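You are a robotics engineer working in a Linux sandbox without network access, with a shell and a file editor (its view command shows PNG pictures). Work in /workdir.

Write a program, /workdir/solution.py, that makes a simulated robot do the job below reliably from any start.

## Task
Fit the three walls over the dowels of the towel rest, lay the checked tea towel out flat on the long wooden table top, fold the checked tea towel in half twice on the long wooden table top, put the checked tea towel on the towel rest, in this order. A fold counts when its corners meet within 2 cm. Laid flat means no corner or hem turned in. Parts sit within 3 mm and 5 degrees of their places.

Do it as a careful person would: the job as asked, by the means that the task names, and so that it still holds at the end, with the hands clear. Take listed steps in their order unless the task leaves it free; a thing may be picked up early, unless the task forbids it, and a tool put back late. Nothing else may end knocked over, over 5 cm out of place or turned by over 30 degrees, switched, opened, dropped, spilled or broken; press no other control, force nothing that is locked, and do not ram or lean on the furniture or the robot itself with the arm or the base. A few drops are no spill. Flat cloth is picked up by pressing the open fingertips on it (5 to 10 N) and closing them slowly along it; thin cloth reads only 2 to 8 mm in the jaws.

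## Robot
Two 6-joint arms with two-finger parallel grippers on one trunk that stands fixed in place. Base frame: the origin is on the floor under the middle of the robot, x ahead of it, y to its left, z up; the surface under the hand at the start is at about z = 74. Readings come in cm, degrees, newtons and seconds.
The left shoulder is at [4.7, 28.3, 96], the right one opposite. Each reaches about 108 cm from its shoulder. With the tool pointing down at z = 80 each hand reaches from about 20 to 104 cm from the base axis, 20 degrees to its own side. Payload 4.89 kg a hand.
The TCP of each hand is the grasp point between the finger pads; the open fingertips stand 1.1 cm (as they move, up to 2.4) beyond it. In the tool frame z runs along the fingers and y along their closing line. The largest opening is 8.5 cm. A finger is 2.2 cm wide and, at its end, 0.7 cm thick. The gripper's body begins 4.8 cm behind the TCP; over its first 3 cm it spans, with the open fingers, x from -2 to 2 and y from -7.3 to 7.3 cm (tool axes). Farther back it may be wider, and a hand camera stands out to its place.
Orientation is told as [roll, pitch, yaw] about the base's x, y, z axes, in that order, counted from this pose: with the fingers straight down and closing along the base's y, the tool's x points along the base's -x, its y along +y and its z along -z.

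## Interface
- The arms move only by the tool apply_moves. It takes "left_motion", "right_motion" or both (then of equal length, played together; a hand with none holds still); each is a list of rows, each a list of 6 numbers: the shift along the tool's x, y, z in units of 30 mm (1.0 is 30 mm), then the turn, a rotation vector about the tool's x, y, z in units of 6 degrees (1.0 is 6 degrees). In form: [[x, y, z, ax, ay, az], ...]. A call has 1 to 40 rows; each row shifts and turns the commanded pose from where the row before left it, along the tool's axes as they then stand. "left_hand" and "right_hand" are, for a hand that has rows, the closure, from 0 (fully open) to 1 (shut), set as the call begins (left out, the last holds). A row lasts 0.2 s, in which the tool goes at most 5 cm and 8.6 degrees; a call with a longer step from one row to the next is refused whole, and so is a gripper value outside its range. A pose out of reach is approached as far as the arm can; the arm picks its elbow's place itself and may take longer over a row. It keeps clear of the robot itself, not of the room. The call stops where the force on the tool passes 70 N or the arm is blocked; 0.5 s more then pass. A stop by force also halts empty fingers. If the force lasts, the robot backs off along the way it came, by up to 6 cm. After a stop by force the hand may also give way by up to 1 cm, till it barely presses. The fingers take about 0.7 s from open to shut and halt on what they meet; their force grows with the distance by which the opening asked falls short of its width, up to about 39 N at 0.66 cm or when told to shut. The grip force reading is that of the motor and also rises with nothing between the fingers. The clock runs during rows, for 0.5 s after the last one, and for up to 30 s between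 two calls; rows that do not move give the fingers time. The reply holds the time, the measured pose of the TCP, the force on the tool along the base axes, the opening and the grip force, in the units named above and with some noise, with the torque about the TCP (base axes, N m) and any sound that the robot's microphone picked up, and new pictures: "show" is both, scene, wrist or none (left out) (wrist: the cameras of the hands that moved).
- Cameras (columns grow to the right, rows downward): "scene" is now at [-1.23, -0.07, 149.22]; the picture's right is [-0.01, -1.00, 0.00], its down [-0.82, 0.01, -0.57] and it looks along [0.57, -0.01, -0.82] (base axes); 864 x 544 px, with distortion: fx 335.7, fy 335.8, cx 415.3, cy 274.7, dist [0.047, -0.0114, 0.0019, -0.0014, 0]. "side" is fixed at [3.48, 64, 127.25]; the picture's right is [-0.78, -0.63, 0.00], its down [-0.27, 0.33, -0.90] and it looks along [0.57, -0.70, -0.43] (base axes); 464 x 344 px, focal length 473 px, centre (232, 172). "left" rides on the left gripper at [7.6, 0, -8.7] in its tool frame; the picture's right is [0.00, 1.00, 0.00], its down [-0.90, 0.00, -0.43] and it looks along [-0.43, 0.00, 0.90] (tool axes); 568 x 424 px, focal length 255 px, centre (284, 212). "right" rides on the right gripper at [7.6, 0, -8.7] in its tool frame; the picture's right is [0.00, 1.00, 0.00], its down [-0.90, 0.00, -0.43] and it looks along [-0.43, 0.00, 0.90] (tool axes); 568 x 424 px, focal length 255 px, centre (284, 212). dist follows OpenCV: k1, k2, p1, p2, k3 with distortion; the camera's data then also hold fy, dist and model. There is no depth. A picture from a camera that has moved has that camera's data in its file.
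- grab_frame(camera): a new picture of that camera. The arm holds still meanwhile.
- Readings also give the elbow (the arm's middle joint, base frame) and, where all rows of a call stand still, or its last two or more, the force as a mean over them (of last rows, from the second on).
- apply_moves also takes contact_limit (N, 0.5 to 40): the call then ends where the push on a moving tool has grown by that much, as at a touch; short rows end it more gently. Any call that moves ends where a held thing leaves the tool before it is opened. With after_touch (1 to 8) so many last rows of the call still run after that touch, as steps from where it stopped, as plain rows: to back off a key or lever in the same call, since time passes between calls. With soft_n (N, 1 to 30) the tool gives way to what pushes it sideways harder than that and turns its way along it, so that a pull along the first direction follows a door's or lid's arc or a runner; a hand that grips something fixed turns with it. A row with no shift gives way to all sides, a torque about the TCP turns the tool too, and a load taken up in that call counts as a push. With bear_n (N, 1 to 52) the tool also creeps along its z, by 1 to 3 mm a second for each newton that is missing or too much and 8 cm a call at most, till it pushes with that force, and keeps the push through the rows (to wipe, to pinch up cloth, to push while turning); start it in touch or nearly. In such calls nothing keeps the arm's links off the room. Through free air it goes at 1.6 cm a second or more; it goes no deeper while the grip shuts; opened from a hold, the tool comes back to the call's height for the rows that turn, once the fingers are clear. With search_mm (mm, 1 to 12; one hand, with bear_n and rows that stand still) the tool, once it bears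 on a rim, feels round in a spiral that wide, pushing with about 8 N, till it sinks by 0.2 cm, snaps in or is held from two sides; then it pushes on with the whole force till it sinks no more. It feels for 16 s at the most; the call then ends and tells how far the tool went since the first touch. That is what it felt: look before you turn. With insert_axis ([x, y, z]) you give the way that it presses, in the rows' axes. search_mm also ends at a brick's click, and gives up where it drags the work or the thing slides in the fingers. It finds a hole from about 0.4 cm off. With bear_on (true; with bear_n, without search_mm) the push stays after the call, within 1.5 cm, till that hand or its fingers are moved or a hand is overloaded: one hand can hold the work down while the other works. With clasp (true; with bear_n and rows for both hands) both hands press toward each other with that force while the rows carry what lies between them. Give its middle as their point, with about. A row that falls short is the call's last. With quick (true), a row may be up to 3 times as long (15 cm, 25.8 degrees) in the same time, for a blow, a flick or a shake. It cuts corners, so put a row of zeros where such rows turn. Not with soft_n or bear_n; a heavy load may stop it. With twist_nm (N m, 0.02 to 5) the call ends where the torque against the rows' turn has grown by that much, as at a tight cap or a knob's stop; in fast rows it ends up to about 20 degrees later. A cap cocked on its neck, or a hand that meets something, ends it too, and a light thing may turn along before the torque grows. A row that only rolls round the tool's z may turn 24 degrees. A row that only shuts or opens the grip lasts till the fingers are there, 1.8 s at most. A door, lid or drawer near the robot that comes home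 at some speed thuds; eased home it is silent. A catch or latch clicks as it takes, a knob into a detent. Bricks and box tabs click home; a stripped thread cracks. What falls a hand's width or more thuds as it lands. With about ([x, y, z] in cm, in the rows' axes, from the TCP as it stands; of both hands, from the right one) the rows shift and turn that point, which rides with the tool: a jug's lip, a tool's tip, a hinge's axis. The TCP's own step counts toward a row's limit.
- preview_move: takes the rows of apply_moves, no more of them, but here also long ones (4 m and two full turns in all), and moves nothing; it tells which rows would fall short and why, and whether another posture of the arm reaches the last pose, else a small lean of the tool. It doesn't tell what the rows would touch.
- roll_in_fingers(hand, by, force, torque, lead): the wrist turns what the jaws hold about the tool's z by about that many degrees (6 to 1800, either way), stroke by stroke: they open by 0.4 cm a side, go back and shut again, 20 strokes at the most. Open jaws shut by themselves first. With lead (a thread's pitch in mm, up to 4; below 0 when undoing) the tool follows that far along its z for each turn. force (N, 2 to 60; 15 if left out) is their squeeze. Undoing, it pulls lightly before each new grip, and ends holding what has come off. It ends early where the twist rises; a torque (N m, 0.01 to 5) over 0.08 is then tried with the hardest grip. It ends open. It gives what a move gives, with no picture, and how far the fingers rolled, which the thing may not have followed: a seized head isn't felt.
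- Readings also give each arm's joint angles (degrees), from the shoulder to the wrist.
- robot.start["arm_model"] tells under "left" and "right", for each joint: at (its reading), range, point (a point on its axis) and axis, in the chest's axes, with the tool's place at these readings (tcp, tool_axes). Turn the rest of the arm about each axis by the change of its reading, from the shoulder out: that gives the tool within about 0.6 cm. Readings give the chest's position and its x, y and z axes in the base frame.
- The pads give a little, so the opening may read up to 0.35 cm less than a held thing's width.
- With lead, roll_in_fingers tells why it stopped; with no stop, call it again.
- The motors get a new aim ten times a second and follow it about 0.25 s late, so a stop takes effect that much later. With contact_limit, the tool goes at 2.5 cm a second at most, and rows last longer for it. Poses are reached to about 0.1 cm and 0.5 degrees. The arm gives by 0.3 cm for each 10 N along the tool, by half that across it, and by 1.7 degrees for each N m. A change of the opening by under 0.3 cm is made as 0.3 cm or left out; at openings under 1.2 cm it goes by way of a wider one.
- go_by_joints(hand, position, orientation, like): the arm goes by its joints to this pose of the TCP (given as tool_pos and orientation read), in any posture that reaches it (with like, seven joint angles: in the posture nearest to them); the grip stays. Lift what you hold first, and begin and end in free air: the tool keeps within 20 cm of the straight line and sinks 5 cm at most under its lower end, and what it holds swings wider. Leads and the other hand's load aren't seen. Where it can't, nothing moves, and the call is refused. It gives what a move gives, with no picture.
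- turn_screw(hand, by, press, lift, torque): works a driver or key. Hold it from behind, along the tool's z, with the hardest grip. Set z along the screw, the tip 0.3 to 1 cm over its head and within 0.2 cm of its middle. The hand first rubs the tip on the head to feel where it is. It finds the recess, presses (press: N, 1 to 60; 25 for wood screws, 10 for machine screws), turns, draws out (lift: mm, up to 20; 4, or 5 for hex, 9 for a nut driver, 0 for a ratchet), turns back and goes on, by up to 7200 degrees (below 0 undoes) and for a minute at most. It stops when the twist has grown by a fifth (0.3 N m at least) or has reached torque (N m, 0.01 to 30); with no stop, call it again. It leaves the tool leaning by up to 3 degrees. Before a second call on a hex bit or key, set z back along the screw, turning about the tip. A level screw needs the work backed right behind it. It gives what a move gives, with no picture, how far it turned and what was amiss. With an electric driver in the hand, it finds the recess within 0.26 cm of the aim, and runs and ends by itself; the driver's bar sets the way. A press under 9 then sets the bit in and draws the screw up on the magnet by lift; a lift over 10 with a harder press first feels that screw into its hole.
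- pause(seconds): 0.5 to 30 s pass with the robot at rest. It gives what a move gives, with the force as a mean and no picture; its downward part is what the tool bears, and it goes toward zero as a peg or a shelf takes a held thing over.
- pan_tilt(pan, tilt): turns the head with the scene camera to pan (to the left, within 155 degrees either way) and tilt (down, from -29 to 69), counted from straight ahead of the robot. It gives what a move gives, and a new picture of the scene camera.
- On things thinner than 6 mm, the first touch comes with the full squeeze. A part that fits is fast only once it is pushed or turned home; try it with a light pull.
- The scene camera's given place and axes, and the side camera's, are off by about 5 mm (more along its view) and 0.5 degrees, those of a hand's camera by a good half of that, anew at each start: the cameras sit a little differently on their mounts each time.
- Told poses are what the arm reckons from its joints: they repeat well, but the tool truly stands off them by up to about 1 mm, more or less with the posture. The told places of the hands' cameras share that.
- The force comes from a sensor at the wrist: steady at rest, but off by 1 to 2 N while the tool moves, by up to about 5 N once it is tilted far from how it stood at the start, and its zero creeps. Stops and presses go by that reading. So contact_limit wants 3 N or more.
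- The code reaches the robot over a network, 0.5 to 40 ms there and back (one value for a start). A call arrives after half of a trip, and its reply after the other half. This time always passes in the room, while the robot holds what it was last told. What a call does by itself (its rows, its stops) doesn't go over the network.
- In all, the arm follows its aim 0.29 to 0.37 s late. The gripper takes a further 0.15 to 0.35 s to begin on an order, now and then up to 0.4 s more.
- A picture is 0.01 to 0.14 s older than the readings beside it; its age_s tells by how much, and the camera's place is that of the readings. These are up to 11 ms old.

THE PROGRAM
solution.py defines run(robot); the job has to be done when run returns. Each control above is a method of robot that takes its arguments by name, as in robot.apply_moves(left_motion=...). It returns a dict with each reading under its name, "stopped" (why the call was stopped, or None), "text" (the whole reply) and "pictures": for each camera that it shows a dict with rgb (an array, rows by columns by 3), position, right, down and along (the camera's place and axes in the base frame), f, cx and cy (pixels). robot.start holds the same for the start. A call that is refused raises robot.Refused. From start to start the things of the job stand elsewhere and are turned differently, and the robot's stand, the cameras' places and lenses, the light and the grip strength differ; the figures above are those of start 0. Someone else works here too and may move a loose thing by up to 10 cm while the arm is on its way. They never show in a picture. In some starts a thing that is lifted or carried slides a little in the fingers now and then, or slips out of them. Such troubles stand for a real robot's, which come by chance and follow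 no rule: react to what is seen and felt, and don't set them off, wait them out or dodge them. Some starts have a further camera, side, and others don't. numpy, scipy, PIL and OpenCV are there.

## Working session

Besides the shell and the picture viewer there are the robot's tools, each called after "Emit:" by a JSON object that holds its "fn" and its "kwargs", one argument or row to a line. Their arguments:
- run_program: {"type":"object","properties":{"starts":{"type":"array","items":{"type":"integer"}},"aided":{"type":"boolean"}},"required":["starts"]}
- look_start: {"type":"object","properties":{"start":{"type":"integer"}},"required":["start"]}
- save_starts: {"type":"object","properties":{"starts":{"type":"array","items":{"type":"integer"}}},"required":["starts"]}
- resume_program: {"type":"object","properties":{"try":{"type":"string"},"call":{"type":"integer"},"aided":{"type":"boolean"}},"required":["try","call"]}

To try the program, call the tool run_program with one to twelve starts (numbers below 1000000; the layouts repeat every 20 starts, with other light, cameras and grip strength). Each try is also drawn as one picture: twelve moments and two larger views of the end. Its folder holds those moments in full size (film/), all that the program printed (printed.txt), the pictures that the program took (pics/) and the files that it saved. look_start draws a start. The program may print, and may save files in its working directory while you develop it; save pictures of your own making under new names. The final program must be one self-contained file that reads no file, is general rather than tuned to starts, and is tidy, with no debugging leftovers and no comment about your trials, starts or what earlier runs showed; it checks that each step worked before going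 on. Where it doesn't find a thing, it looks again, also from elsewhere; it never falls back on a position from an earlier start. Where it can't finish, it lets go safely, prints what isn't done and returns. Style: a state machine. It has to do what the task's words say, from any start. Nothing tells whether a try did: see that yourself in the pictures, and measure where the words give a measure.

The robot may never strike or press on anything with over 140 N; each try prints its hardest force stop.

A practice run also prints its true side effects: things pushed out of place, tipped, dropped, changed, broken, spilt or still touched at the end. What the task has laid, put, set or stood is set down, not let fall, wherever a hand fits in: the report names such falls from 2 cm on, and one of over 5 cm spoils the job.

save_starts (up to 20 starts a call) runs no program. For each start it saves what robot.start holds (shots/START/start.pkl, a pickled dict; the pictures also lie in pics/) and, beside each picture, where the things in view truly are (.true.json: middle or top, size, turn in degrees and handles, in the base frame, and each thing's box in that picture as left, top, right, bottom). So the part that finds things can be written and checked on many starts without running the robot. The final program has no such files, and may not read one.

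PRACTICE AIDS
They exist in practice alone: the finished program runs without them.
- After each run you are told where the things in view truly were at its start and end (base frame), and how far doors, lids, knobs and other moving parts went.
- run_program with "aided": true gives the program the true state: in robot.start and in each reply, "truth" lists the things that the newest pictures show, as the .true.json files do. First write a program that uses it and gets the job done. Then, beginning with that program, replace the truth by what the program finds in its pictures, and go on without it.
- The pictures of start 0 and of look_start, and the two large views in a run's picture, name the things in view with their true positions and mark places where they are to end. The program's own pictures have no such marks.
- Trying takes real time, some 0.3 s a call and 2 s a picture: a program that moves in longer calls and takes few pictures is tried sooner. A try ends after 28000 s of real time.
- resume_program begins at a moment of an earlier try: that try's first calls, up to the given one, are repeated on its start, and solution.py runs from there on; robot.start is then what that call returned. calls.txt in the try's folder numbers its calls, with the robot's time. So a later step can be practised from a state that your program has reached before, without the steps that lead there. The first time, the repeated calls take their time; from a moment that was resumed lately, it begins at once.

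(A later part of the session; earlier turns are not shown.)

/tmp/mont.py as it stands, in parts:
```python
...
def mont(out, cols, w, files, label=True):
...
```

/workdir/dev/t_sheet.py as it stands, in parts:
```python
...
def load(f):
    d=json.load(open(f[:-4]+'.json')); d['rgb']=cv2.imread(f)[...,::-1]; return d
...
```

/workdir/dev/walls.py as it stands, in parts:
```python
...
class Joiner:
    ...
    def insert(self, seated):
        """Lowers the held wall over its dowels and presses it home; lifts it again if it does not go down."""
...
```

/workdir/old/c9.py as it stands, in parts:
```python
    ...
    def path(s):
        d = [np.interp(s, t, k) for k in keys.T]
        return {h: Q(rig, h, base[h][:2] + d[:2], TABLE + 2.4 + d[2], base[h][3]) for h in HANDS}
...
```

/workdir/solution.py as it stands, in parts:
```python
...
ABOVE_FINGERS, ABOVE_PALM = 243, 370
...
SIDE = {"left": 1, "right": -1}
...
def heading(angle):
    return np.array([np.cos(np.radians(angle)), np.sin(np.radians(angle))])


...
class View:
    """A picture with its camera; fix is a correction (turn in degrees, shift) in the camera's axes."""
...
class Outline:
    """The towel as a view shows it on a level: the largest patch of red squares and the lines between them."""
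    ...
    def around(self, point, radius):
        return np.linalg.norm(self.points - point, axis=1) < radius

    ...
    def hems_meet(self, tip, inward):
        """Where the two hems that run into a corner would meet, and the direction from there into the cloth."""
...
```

```bash
cd /workdir; cat > dev/gap.py <<'E'
import numpy as np, itertools, sys, ast
def gap(c):
    c=np.array(c); p=list(itertools.combinations(range(4),2))
    return {f"{i}{j}":(round(float(np.linalg.norm(c[i]-c[j])),2),round(float(np.linalg.norm((c[i]-c[j])[:2])),2)) for i,j in p}
for l in sys.stdin:
    k,c=l.split(' ',1); g=gap(ast.literal_eval(c)); print(k,'max3d',max(v[0] for v in g.values()),'max2d',max(v[1] for v in g.values()),g)
E
python3 dev/gap.py <<'E'
1000 [[64.0, -8.1, 75.4], [62.9, -7.8, 75.3], [62.5, -8.2, 77.2], [64.4, -8.2, 75.7]]
1003 [[66.7, -14.7, 75.7], [65.9, -14.9, 76.8], [65.7, -14.0, 75.3], [66.6, -14.3, 75.5]]
1007 [[70.4, -8.8, 75.3], [69.7, -8.6, 75.3], [70.0, -9.0, 76.4], [70.4, -9.3, 76.4]]
1011 [[64.1, -7.7, 75.8], [63.8, -7.8, 76.0], [62.5, -7.0, 75.3], [63.8, -7.9, 75.7]]
1014 [[66.5, -10.1, 75.5], [65.8, -9.8, 75.4], [66.1, -11.1, 76.4], [67.0, -10.8, 75.7]]
1019 [[65.6, -5.6, 75.6], [65.3, -5.5, 75.7], [63.7, -4.8, 75.3], [65.0, -5.4, 75.5]]
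E
ls runs/064_start1000 runs/064_start1000/pics | head -120
```

```text
1000 max3d 2.42 max2d 1.9 {'01': (1.14, 1.14), '02': (2.35, 1.5), '03': (0.51, 0.41), '12': (1.98, 0.57), '13': (1.6, 1.55), '23': (2.42, 1.9)}
1003 max3d 1.76 max2d 1.22 {'01': (1.37, 0.82), '02': (1.28, 1.22), '03': (0.46, 0.41), '12': (1.76, 0.92), '13': (1.59, 0.92), '23': (0.97, 0.95)}
1007 max3d 1.48 max2d 0.99 {'01': (0.73, 0.73), '02': (1.19, 0.45), '03': (1.21, 0.5), '12': (1.21, 0.5), '13': (1.48, 0.99), '23': (0.5, 0.5)}
1011 max3d 1.82 max2d 1.75 {'01': (0.37, 0.32), '02': (1.82, 1.75), '03': (0.37, 0.36), '12': (1.68, 1.53), '13': (0.32, 0.1), '23': (1.63, 1.58)}
1014 max3d 1.67 max2d 1.56 {'01': (0.77, 0.76), '02': (1.4, 1.08), '03': (0.88, 0.86), '12': (1.67, 1.33), '13': (1.59, 1.56), '23': (1.18, 0.95)}
1019 max3d 2.08 max2d 2.06 {'01': (0.33, 0.32), '02': (2.08, 2.06), '03': (0.64, 0.63), '12': (1.79, 1.75), '13': (0.37, 0.32), '23': (1.45, 1.43)}
runs/064_start1000:
calls.txt
film
film.png
pics
printed.txt
solution.py

runs/064_start1000/pics:
000_left.json
000_left.png
000_right.json
000_right.png
000_scene.json
000_scene.png
000_side.json
000_side.png
002_scene.json
002_scene.png
004_right.json
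004_right.png
008_left.json
008_left.png
011_left.json
011_left.png
013_left.json
013_left.png
016_left.json
016_left.png
018_left.json
018_left.png
021_left.json
021_left.png
023_left.json
023_left.png
027_right.json
027_right.png
030_right.json
030_right.png
032_right.json
032_right.png
035_right.json
035_right.png
037_right.json
037_right.png
040_right.json
040_right.png
042_right.json
042_right.png
046_right.json
046_right.png
048_right.json
048_right.png
051_right.json
051_right.png
054_right.json
054_right.png
067_right.json
067_right.png
080_right.json
080_right.png
083_right.json
083_right.png
085_right.json
085_right.png
089_right.json
089_right.png
100_right.json
100_right.png
102_right.json
102_right.png
104_right.json
104_right.png
107_right.json
107_right.png
109_right.json
109_right.png
111_right.json
111_right.png
128_right.json
128_right.png
130_right.json
130_right.png
132_right.json
132_right.png
134_right.json
134_right.png
137_right.json
137_right.png
139_right.json
139_right.png
157_right.json
157_right.png
159_right.json
159_right.png
162_right.json
162_right.png
165_right.json
165_right.png
172_right.json
172_right.png
184_right.json
184_right.png
186_right.json
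186_right.png
188_right.json
188_right.png
192_right.json
192_right.png
203_right.json
203_right.png
216_right.json
216_right.png
218_scene.json
218_scene.png
220_left.json
220_left.png
222_left.json
222_left.png
237_left.json
```

View /workdir/runs/064_start1000/film.png

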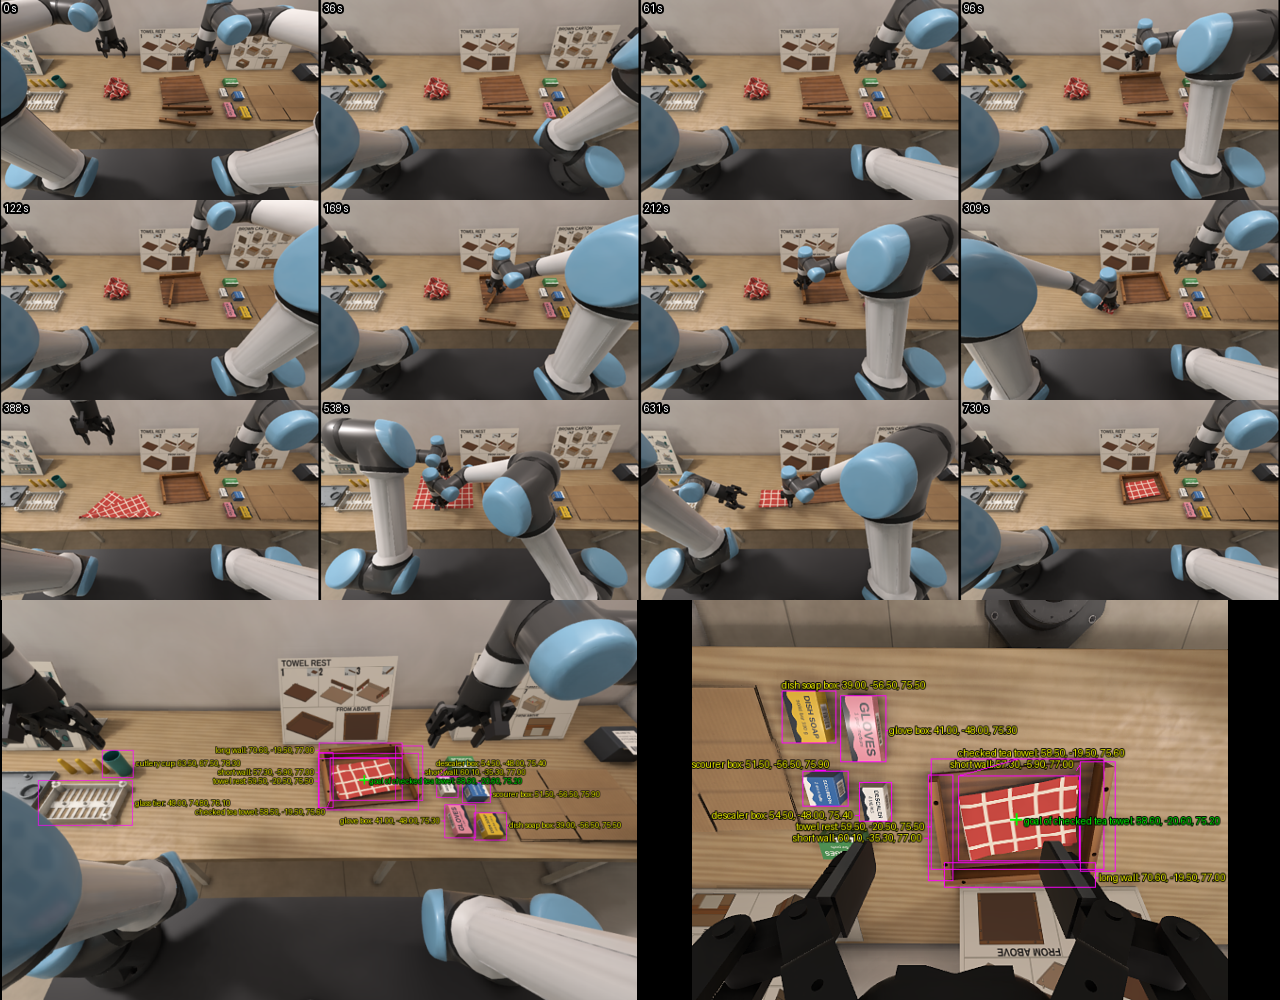

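```bash
cd /workdir
for s in 1000 1019; do ls runs/064_start$s/pics | grep png | tail -32 | tr '\n' ' '; echo; done; cat dev/j2.py dev/j3.py dev/xlib.py; sed -n 1,109p dev/devtools.py; cat dev/folds.py; cat dev/mont.py
```

```text
254_right.png 271_left.png 273_left.png 274_right.png 286_right.png 302_left.png 304_left.png 305_right.png 313_left.png 315_left.png 316_right.png 324_left.png 326_left.png 327_right.png 334_left.png 335_right.png 343_left.png 345_right.png 346_left.png 348_right.png 349_left.png 351_left.png 352_right.png 366_left.png 368_right.png 393_left.png 395_right.png 418_right.png 421_left.png 423_right.png 445_right.png 447_right.png 
275_left.png 277_left.png 278_right.png 285_left.png 288_left.png 289_right.png 295_left.png 296_right.png 305_left.png 307_right.png 308_left.png 310_right.png 311_left.png 322_left.png 324_right.png 325_left.png 327_right.png 328_left.png 330_left.png 331_right.png 340_left.png 342_left.png 343_right.png 357_left.png 359_right.png 384_left.png 386_right.png 408_right.png 411_left.png 413_right.png 434_right.png 436_right.png 
TIME_LIMIT = 560
def _check_walls(self):
    self.folder = self.folder or Folder(self.rig, self.joiner.frame, self.joiner.edge)
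    return self.survey
Job.check_walls = _check_walls
Job._check_laid = Job.check_laid
def check_laid(self):
    nxt = self._check_laid()
    if self.outline.area > 1000 and (self.pulls or nxt != self.pull_diagonals) and self.sheet.size[1] > 40: return self.turn_over
    return nxt
Job.check_laid = check_laid
TIME_LIMIT = 375
def _check_walls(self):
    self.joiner.inspect()
    self.folder = self.folder or Folder(self.rig, self.joiner.frame, self.joiner.edge)
    self.steps_done = 1
    return self.survey
Job.check_walls = _check_walls
_cl = Job.check_laid
def _check_laid(self):
    nxt = _cl(self)
    if self.lays == 0 and nxt in (self.pull_diagonals, self.pull_hems):
        return self.lay_again
    if nxt in (self.square_up, self.fold_across): return self.clear_hands
    return nxt
_check_laid.__name__ = "check_laid"
Job.check_laid = _check_laid
def setup(robot, rest=(59.5, -20.5, -85.0), edge=29.1):
    patch_start(robot)
    rig = Rig(robot); f = Folder(rig, np.array(rest), edge)
    return rig, f
ORDER = {'o': (0, 1, 2, 3)}
def stack(tag, rig, camera="scene", order=None):
    """corner offsets against their mean, top layer first"""
    if "truth" not in rig.robot.start: return
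    t = truth_of(rig, camera=camera) or truth_of(rig, camera="left") or truth_of(rig, camera="right")
    if t is None: note(tag, "no truth"); return
    K = np.array(t["own_corners"])[list(order or ORDER["o"])]
    gap = max(np.linalg.norm(a - b) for a in K for b in K)
    note("%-10s" % tag, "mean", K.mean(0).round(1), "dx", (K[:, 0] - K[:, 0].mean()).round(1), "dy", (K[:, 1] - K[:, 1].mean()).round(1), "z", K[:, 2], "MAX %.1f" % gap, "top", t.get("top_z"), "w %.2f %.2f" % (rig.opening("left"), rig.opening("right")))
    return K
def profile(rig, point, tag="prof"):
    rig.travel({"left": pose_at(np.array(point[:2]) + [0, 3], point[2] + 3.0, -90, lean_toward([0, -1], 42))}, **jaws(["left"], 8.5))
    v = rig.look("left"); _N["n"] += 1
    cv2.imwrite("sk_%03d_%s.png" % (_N["n"], tag), cv2.resize(v.rgb[::-1, ::-1, ::-1][90:290, 134:434], None, fx=2, fy=2, interpolation=cv2.INTER_CUBIC))
import time as _time, pickle as _pickle
np.set_printoptions(precision=2, suppress=True, linewidth=220)
_LOG = open("log.txt", "w")
_T0 = _time.time()
_STATE = {"calls": 0, "t": 0.0}
def note(*a):
    print("[%4.0f|%5.1f]" % (_time.time() - _T0, _STATE["t"]), *[("%.2f" % x if isinstance(x, float) else x) for x in a], file=_LOG); _LOG.flush()
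_TR = open("trace.txt", "w")
def trace(rig, control, arguments):
    n = rig.now; _STATE["t"] = n["time"]
    hs = [h for h in HANDS if h + "_motion" in arguments]
    o = {k: v for k, v in arguments.items() if not k.endswith("motion")}
    print("%.1f" % n["time"], control, [len(arguments[h + "_motion"]) for h in hs], o, *["%s %s F%s w%.2f g%.0f" % (h[0], rig.pose(h), rig.force(h), rig.opening(h), n[h + "_grasp_force"]) for h in hs], n["stopped"] or "", n.get("sound", ""), file=_TR); _TR.flush()
    extra = [l for l in n["text"].split("\n") if not l.startswith(("time", "left", "right", "chest", "head"))]
    if extra: print("     ", extra, file=_TR)
def truth_of(rig, name="checked tea towel", camera="scene", key=None):
    r = rig.robot.grab_frame(camera=camera)
    t = [t for t in r.get("truth", []) if t["name"] == name and (key is None or key in t)]
    return t[0] if t else None
def corners_of(rig, tag, camera="scene"):
    t = truth_of(rig, camera=camera)
    if t is None and camera == "scene":
        t = truth_of(rig, camera="left")
    if t is None:
        note(tag, "no truth"); return None
    note(tag, t["own_corners"], t["lies_open"], t.get("top_z"))
    return np.array(t["own_corners"])

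def patch_start(robot):
    if "left_tool_pos" not in robot.start:
        robot.start.update({k: v for k, v in robot.pause(seconds=0.5).items() if k not in robot.start})
    if "arm_model" not in robot.start:
        robot.start["arm_model"] = {"left": {"point": [[6, 42, 0]]}, "right": {"point": [[6, -42, 0]]}}

_N = {"n": 0}
def report(tag, rig, camera="scene"):
    """truth of the towel, from a fresh picture"""
    if "truth" not in rig.robot.start: return None
    t = truth_of(rig, camera=camera)
    if t is None: note(tag, "no truth"); return None
    return tell(tag, t)
def tell(tag, t):
    K = np.array(t["own_corners"])
    note(tag, t["own_corners"], t["lies_open"], t.get("top_z"), "gaps", [round(float(np.linalg.norm(K[i] - K[j])), 1) for i, j in ((0, 1), (3, 2), (0, 3), (1, 2), (0, 2), (1, 3))])
    return K
_look = Rig.look
def _look2(self, camera, rows=None):
    r = self.robot.grab_frame(camera=camera)
    self.truth = r.get("truth", [])
    return View(r["pictures"][camera], self.fix[camera], rows)
Rig.look = _look2
def sketch(tag, outline, rig, tips=()):
    plan = outline.plan
    im = np.clip(plan.rgb, 0, 255).astype(np.uint8)[..., ::-1].copy()
    k = 3 if tag == "close" else 1
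    im = cv2.resize(im, None, fx=k, fy=k, interpolation=cv2.INTER_LINEAR)
    P = lambda p: tuple(int(round(v)) for v in (plan.cell(p[:2]) + 0.5) * k - 0.5)
    c, _ = cv2.findContours(cv2.resize(outline.mask.astype(np.uint8), None, fx=k, fy=k, interpolation=0), 0, 1)
    cv2.drawContours(im, c, -1, (0, 200, 0), 1)
    t = [t for t in getattr(rig, "truth", []) if t["name"] == "checked tea towel"]
    if t:
        for p in t[0]["own_corners"]: cv2.circle(im, P(np.array(p)), 3, (255, 0, 0), -1)
        if tag == "survey": tell("   seen", t[0])
    for p, d in tips: cv2.arrowedLine(im, P(p), P(p[:2] + 4 * heading(d)), (0, 255, 255), 1)
    if tag == "survey": im = im[65:-65, 65:-65]
    im = np.ascontiguousarray(np.rot90(im[::-1]))
    _N["n"] += 1
    cv2.putText(im, "%d %s %.0f" % (_N["n"], tag, _STATE["t"]), (3, 16), 0, 0.55, (0, 0, 0), 3); cv2.putText(im, "%d %s %.0f" % (_N["n"], tag, _STATE["t"]), (3, 16), 0, 0.55, (255, 255, 255), 1)
    cv2.imwrite("sk_%03d_%s.png" % (_N["n"], tag), im)
def keep(tag, joiner, view, close, wall, upright, standing):
    _N["n"] += 1
    truth = [t for t in getattr(joiner.rig, "truth", []) if "wall" in t["name"]]
    note("stray", wall.kind, wall.frame, "upright", [w.frame for w in upright], [(t["name"][0], t["centre"], t["yaw"], t["tilt"]) for t in truth])
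    _pickle.dump(dict(view=view.picture, earlier=joiner.in_order[1].picture, close=close.picture, fix=joiner.rig.fix["right"], rest=joiner.frame, edge=joiner.edge, fitted=joiner.fitted, kind=wall.kind, standing=[(w.kind, w.holes) for w in standing], truth=truth), open("stray_%03d.pkl" % _N["n"], "wb"))
    im = close.rgb[..., ::-1].copy()
    for w, c in [(wall, (0, 255, 0))] + [(u, (255, 0, 0)) for u in upright]:
        q = close.project(np.c_[w.spine()[[0, -1]], [TABLE + 2.6] * 2]).astype(int); cv2.line(im, tuple(q[0]), tuple(q[1]), c, 1)
    cv2.imwrite("sk_%03d_stray.png" % _N["n"], im)
def oops(e):
    if not isinstance(e, Setback):
        import traceback; note(traceback.format_exc())

def snap(tag, rig, hands):
    """the hanging cloth as the head sees it, drawn on its own plane"""
    if not SNAP: return
    r = rig.robot.grab_frame(camera="scene"); v = View(r["pictures"]["scene"])
    c = np.mean([rig.tip(h) for h in hands], axis=0)
    H = 38 if len(hands) == 2 else 60
    y, z = np.meshgrid(c[1] + np.arange(28, -28, -0.15), c[2] + np.arange(4, 4 - H, -0.15))
    px = v.project(np.dstack([np.full_like(y, c[0]), y, z])).astype(np.float32)
    im = cv2.remap(v.rgb, px[..., 0], px[..., 1], cv2.INTER_CUBIC)[..., ::-1].copy()
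    t = [t for t in r.get("truth", []) if t["name"] == "checked tea towel"]
    if t:
        K = np.array(t[0]["own_corners"]); note("   snap", tag, (K - c[:3]).round(1).tolist())
        for q in v.project(K):
            d = np.linalg.norm(px - q, axis=-1); i, j = np.unravel_index(d.argmin(), d.shape); cv2.circle(im, (int(j), int(i)), 3, (255, 0, 0), -1)
    _N["n"] += 1
    cv2.putText(im, "%d %s %.0f" % (_N["n"], tag, _STATE["t"]), (3, 16), 0, 0.55, (0, 0, 0), 3); cv2.putText(im, "%d %s %.0f" % (_N["n"], tag, _STATE["t"]), (3, 16), 0, 0.55, (255, 255, 255), 1)
    cv2.imwrite("sk_%03d_snap%d.png" % (_N["n"], len(hands)), im)
SNAP = True
VARIANT = [(30, 11, 4.6)]
PROFILE = [False]
def sideview(tag, rig):
    if not PROFILE[0]: return
    ims = [rig.robot.grab_frame(camera=h)["pictures"][h]["rgb"][60:330, 134:434, ::-1] for h in HANDS]
    im = np.vstack(ims).copy()
    _N["n"] += 1
    cv2.putText(im, "%d %s %.0f" % (_N["n"], tag, _STATE["t"]), (3, 16), 0, 0.55, (0, 0, 0), 3); cv2.putText(im, "%d %s %.0f" % (_N["n"], tag, _STATE["t"]), (3, 16), 0, 0.55, (255, 255, 255), 1)
    cv2.imwrite("sk_%03d_prof.png" % _N["n"], im)
import sys,re,glob,numpy as np,ast
np.set_printoptions(precision=1,suppress=True,linewidth=200)
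for d in sorted(sum([glob.glob(f'/workdir/runs/{r}_*') for r in sys.argv[1].split(',')],[])):
    try: L=open(d+'/log.txt').read().split('\n')
    except: continue
    last=None; prev=None; pin=[]
    for l in L:
        if 'STATE' in l and 'survey' not in l and 'check' not in l:
            last=l.split('STATE')[1].strip(); pin=[]
            if last=='fold_across' and prev is not None: print(d.split('/')[-1],'flat z',prev[0][:,2]-74,'top',prev[2],'open',prev[1])
        if 'pinched' in l or 'squeezed' in l: pin+=re.findall(r"', ([\d.]+),",l) or [l.split()[-2]]
        m=re.search(r'seen (\[\[.*\]\]) ([\d.]+) ([\d.]+)',l)
        if m:
            K=np.array(ast.literal_eval(m.group(1))); prev=(K,m.group(2),m.group(3))
            if last=='fold_across':
                P=sorted([(np.linalg.norm(K[i]-K[j]),i,j) for i in range(4) for j in range(i)])[:2]
                print('     half ',[( (K[i]-K[j]).round(1).tolist(), (K[[i,j],2]-74).round(1).tolist()) for _,i,j in P],'top',m.group(3),pin); last=None
            elif last in('fold_along','put_on_rest','even_up'):
                o=np.argsort(K[:,2]); D=K[o]-K.mean(0)
                print('     %-5s'%last[-5:],'dx',D[:,0],'dy',D[:,1],'z',K[o,2]-74,'max3 %.1f max2 %.1f'%(max(np.linalg.norm(a-b) for a in K for b in K),max(np.linalg.norm((a-b)[:2]) for a in K for b in K)),'top',m.group(3),pin); last=None
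import sys,cv2,numpy as np
# usage: mont.py out cols width files...
def mont(out, cols, w, files, label=True):
    ims=[]
    for f in files:
        im=cv2.imread(f) if isinstance(f,str) else f
        if im is None: im=np.zeros((424,568,3),np.uint8)
        im=cv2.resize(im,(w,int(im.shape[0]*w/im.shape[1])),interpolation=cv2.INTER_AREA if w<im.shape[1] else cv2.INTER_CUBIC)
        if label and isinstance(f,str):
            p=f.split('/'); t=(p[1].replace('start','s')+' ' if len(p)>2 else '')+p[-1][:-4]
            cv2.putText(im,t,(3,12),0,0.42,(0,0,0),3); cv2.putText(im,t,(3,12),0,0.42,(0,255,255),1)
        ims.append(im)
    rows=[]
    for i in range(0,len(ims),cols):
        r=ims[i:i+cols]; h=max(x.shape[0] for x in r)
        r=[np.pad(x,((0,h-x.shape[0]),(0,0),(0,0))) for x in r]+[np.zeros((h,w,3),np.uint8)]*(cols-len(r))
        rows.append(np.hstack(r))
    cv2.imwrite(out,np.vstack(rows))
if __name__=='__main__':
    mont(sys.argv[1],int(sys.argv[2]),int(sys.argv[3]),sys.argv[4:])
```

```bash
cd /workdir; python3 - <<'E'
import sys; sys.path.insert(0,'dev')
from mont import mont
import cv2,numpy as np
def crop(f):
    im=cv2.imread(f); im=im[20:270,110:460].copy()
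    cv2.putText(im,f.split('/')[1][-4:]+' '+f.split('/')[-1][:-4],(3,14),0,0.5,(0,0,0),3); cv2.putText(im,f.split('/')[1][-4:]+' '+f.split('/')[-1][:-4],(3,14),0,0.5,(0,255,255),1)
    return im
a=['343_left','345_right','346_left','348_right','349_left','366_left','393_left','421_left','445_right','447_right']
b=['384_left','411_left']
mont('v/a.png',4,400,[crop(f'runs/064_start1000/pics/{x}.png') for x in a]+[crop(f'runs/064_start1019/pics/{x}.png') for x in b])
E
python3 dev/folds.py 053,062 | grep -v half
```

```text
053_start161 flat z [0.6 0.1 0.6 0.1] top 74.70 open 1.00
053_start167 flat z [0.1 0.1 0.4 0.1] top 74.70 open 1.00
     along dx [-0.3  0.3  0.6 -0.6] dy [-0.1 -0.1 -0.1  0.2] z [0.1 0.3 0.5 0.8] max3 1.3 max2 1.2 top 75.80 ['0.48', '0.48']
     en_up dx [-0.5  0.4  0.5 -0.4] dy [-0.1 -0.  -0.1  0.3] z [0.1 0.3 0.5 0.7] max3 1.1 max2 1.0 top 75.70 ['0.56', '0.48']
     _rest dx [-0.4  0.3  0.4 -0.3] dy [-0.1  0.  -0.2  0.2] z [1.3 1.5 1.7 2. ] max3 0.9 max2 0.8 top 76.80 ['0.4', '0.40']
053_start170 flat z [0.5 1.1 0.1 0.1] top 75.10 open 1.00
053_start172 flat z [0.1 0.2 0.6 0.1] top 75.00 open 1.00
     along dx [ 0.6 -1.1  0.4  0.1] dy [-0.2  0.5 -0.  -0.1] z [0.1 0.2 0.2 0.5] max3 1.8 max2 1.8 top 75.50 ['0.41', '0.49']
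     en_up dx [ 0.5 -1.1  0.5  0.2] dy [ 0.   0.4  0.  -0.4] z [0.1 0.2 0.3 0.5] max3 1.7 max2 1.6 top 76.00 ['0.35', '0.35']
     _rest dx [ 0.3 -0.8  0.5  0.2] dy [ 0.1  0.5 -0.1 -0.5] z [1.5 1.6 1.6 1.8] max3 1.4 max2 1.4 top 77.10 ['0.35', '0.35']
053_start179 flat z [0.1 2.1 0.5 0.7] top 76.10 open 1.00
     along dx [-0.2 -0.9  0.8  0.5] dy [ 0.8 -1.5  0.3  0.4] z [0.5 0.5 0.7 1.7] max3 2.6 max2 2.5 top 75.70 ['0.48', '0.68']
     en_up dx [-0.9 -0.2  1.   0.2] dy [-1.5  1.   0.1  0.4] z [0.4 0.5 0.8 1.7] max3 2.6 max2 2.6 top 75.70 ['0.44', '0.48']
     _rest dx [-1.  -0.4  1.1  0.3] dy [-1.4  1.1  0.1  0.2] z [1.6 1.8 2.1 2.8] max3 2.6 max2 2.6 top 76.80 ['0.41', '0.44']
062_start206 flat z [0.1 0.1 0.1 0.1] top 74.60 open 0.99
     along dx [ 0.2 -1.1  0.2  0.9] dy [-0.1  0.3 -0.1 -0.2] z [0.1 0.1 0.7 0.8] max3 2.2 max2 2.1 top 75.90 ['0.32', '0.68']
     en_up dx [ 0.4 -1.4  0.8  0.1] dy [-0.1  0.4 -0.1 -0.2] z [0.1 0.1 0.7 0.8] max3 2.4 max2 2.3 top 76.00 ['0.32', '0.32']
     _rest dx [-0.6  0.2 -0.3  0.6] dy [-0.   0.2  0.1 -0.2] z [1.3 1.5 2.  2.1] max3 1.5 max2 1.2 top 76.90 ['0.32', '0.35']
062_start210 flat z [0.1 0.1 0.1 0.1] top 74.40 open 1.00
     along dx [-0.  -0.7  0.4  0.4] dy [ 0.1  0.3 -0.2 -0.3] z [0.1 0.1 0.5 0.7] max3 1.4 max2 1.3 top 75.80 ['0.4', '0.47']
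     en_up dx [-1.   0.4  0.7 -0. ] dy [ 0.4  0.1 -0.4 -0.1] z [0.1 0.3 0.4 0.5] max3 1.9 max2 1.9 top 75.60 ['0.47', '0.47']
     _rest dx [-0.6  0.2  0.5 -0.2] dy [-0.2  0.4 -0.2  0. ] z [1.3 1.5 1.7 1.8] max3 1.2 max2 1.1 top 77.00 ['0.4', '0.40']
062_start213 flat z [0.1 0.2 0.1 0.5] top 74.70 open 1.00
     along dx [-0.5  0.3  0.4 -0.2] dy [ 0.2 -0.6 -0.2  0.6] z [0.1 0.3 0.6 0.8] max3 1.4 max2 1.3 top 75.80 ['0.28', '0.48']
     en_up dx [-0.7  0.4  0.4 -0.2] dy [ 0.4 -0.4 -0.3  0.3] z [0.1 0.4 0.6 0.8] max3 1.4 max2 1.4 top 75.70 ['0.31', '0.48']
     _rest dx [-0.5  0.5  0.1 -0. ] dy [ 1.  -0.8  0.1 -0.3] z [1.3 1.8 1.9 2. ] max3 2.1 max2 2.1 top 77.20 ['0.36', '0.45']
062_start214 flat z [0.4 0.1 0.2 0.1] top 74.60 open 1.00
     along dx [-0.8  0.   0.7  0.1] dy [-0.  -0.  -0.   0.1] z [0.1 0.4 0.7 0.8] max3 1.6 max2 1.5 top 75.70 ['0.41', '0.52']
```

View /workdir/v/a.png

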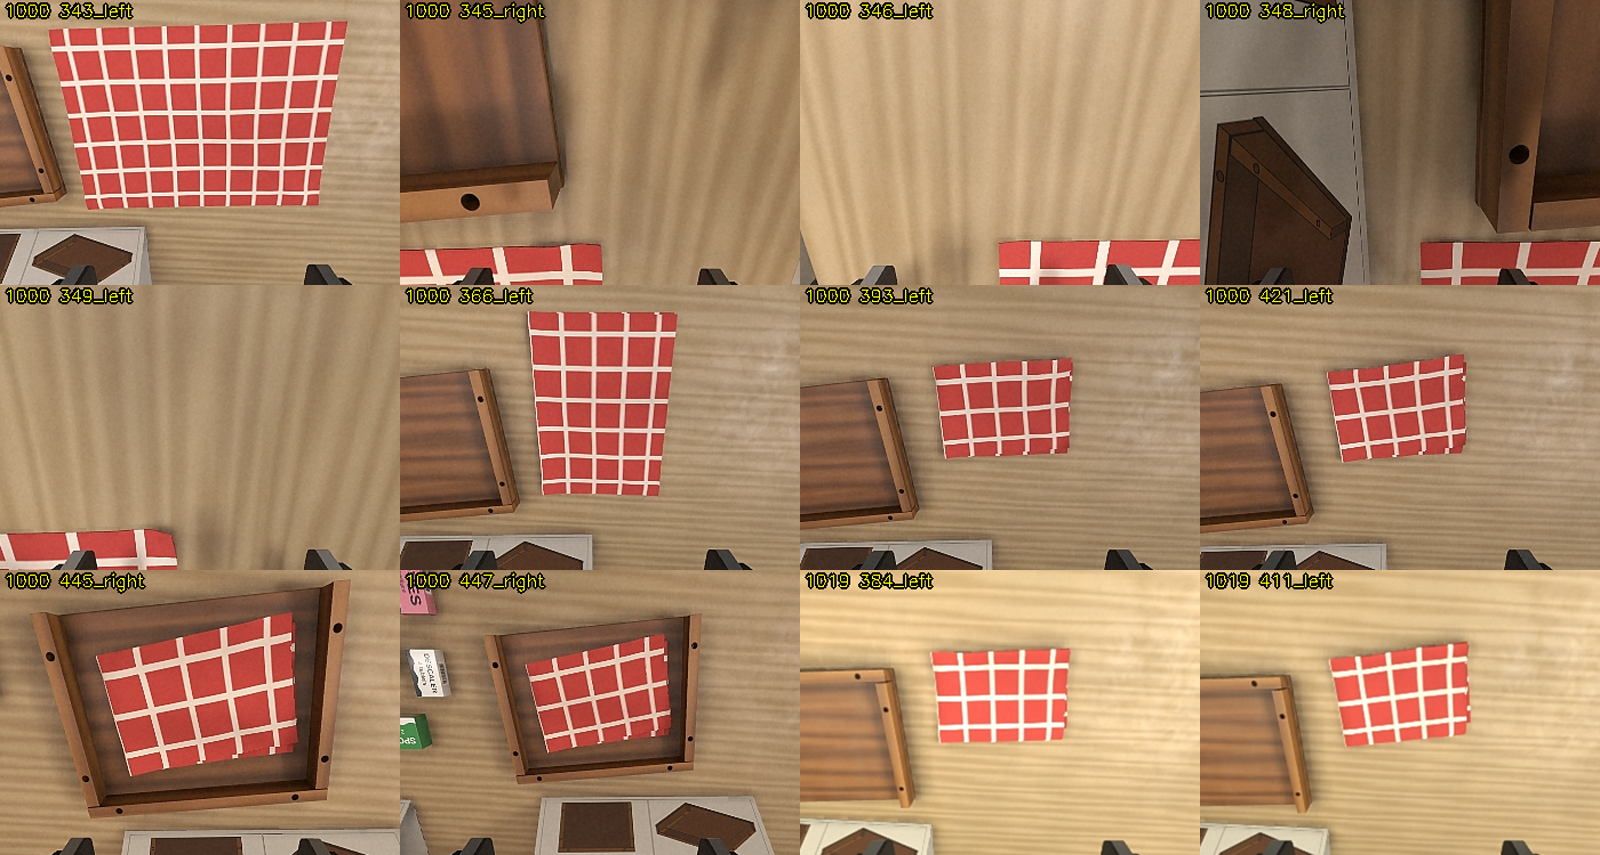

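```bash
cd /workdir; cat > dev/t_curl.py <<'E'
import sys,glob,json,cv2,numpy as np
G={}; exec(open('/workdir/solution.py').read(),G); globals().update(G)
import mont
tiles=[]
for d in sorted(glob.glob(f'/workdir/runs/{sys.argv[1]}_*')):
    out=[]
    for j in sorted(glob.glob(d+'/pics/*.json')):
        if 'scene' in j or 'side' in j: continue
        c=json.load(open(j)); 
        if 'position' not in c or not 90.5<c['position'][2]<93: continue
        hand='left' if 'left' in j else 'right'
        if abs(c['right'][0])<0.9: continue
        c['rgb']=cv2.imread(j[:-5]+'.png')[...,::-1]
        v=View(c,rows=ABOVE_PALM); eye=np.array(c['position'][:2])
        p=eye-[0,SIDE[hand]*10.6]
        try:
            o=Outline(v,p,20)
            if o.area<20: continue
            side=1 if (o.points.mean(0)-p)[0]<0 else -1
            inward=-SIDE[hand]*(90+45*side)
            tip,_=o.tip(-heading(inward),o.around(p-[1+side,0],5)); due,inw=o.hems_meet(tip,inward)
            out.append(f"{j.split('/')[-1][:3]}{hand[0]}{'nf'[side>0]} {(tip-due)@heading(inw):.2f}")
        except Exception as e: out.append('err')
    print(d[-4:],out)
E
cd dev; python3 t_curl.py 064; cd ..; grep -h -A0 "curls" runs/062_*/log.txt runs/063_*/log.txt; for s in 206 210 213 214; do echo $s; grep -E "curls|STATE fold_across" -B2 runs/062_start$s/log.txt | grep -E "seen|curls" | cut -c1-150; done
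```

```text
1000 ['345rn 0.13', '346ln 0.38', '348rf 0.09', '349lf 0.51']
1003 ['488rn 0.18', '489ln 0.51', '491rf 0.31', '492lf 0.93']
1007 ['318rn 0.25', '319ln 0.21', '321rf 0.15', '322lf 0.44']
1011 ['314rn 2.21', '315ln 0.07', '317rf 0.07', '318lf 0.27', '331rn 0.66', '332ln 0.15', '335rf -0.05', '336lf 0.21']
1014 ['262rn 0.11', '263ln 0.22', '265rf 0.10', '266lf 0.39']
1019 ['307rn 1.92', '308ln 0.25', '310rf 0.39', '311lf 0.09', '324rn 0.64', '325ln 0.36', '327rf 0.25', '328lf 0.11']
[1409|436.3]    curls [0.23, 0.23, 0.22, 0.23] [0, 0, 0, 0]
--
[1722|551.6]    curls [0.23, 0.1, 0.35, 0.22] [0, 0, 0, 0]
--
[1551|457.7]    curls [1.47, -0.08, 0.24, 0.07] [0, 0, 0, 0]
--
[1610|489.9]    curls [0.5, -0.05, 0.21, 0.08] [0, 0, 0, 0]
--
[1610|548.7]    curls [0.38, 0.52, 0.36, 0.11] [0, 0, 0, 0]
--
[ 694|297.4]    curls [2.92, 0.35, 0.5, 0.09] [1, 0, 0, 0]
--
[ 749|330.4]    curls [1.45, 0.24, 0.62, 0.03] [1, 0, 0, 0]
--
[ 855|372.6]    curls [0.33, 1.52, 0.07, 0.38] [0, 1, 0, 0]
206
[1409|436.3]    curls [0.23, 0.23, 0.22, 0.23] [0, 0, 0, 0]
210
[1722|551.6]    curls [0.23, 0.1, 0.35, 0.22] [0, 0, 0, 0]
213
[1551|457.7]    curls [1.47, -0.08, 0.24, 0.07] [0, 0, 0, 0]
[1610|489.9]    curls [0.5, -0.05, 0.21, 0.08] [0, 0, 0, 0]
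214
[1610|548.7]    curls [0.38, 0.52, 0.36, 0.11] [0, 0, 0, 0]
```

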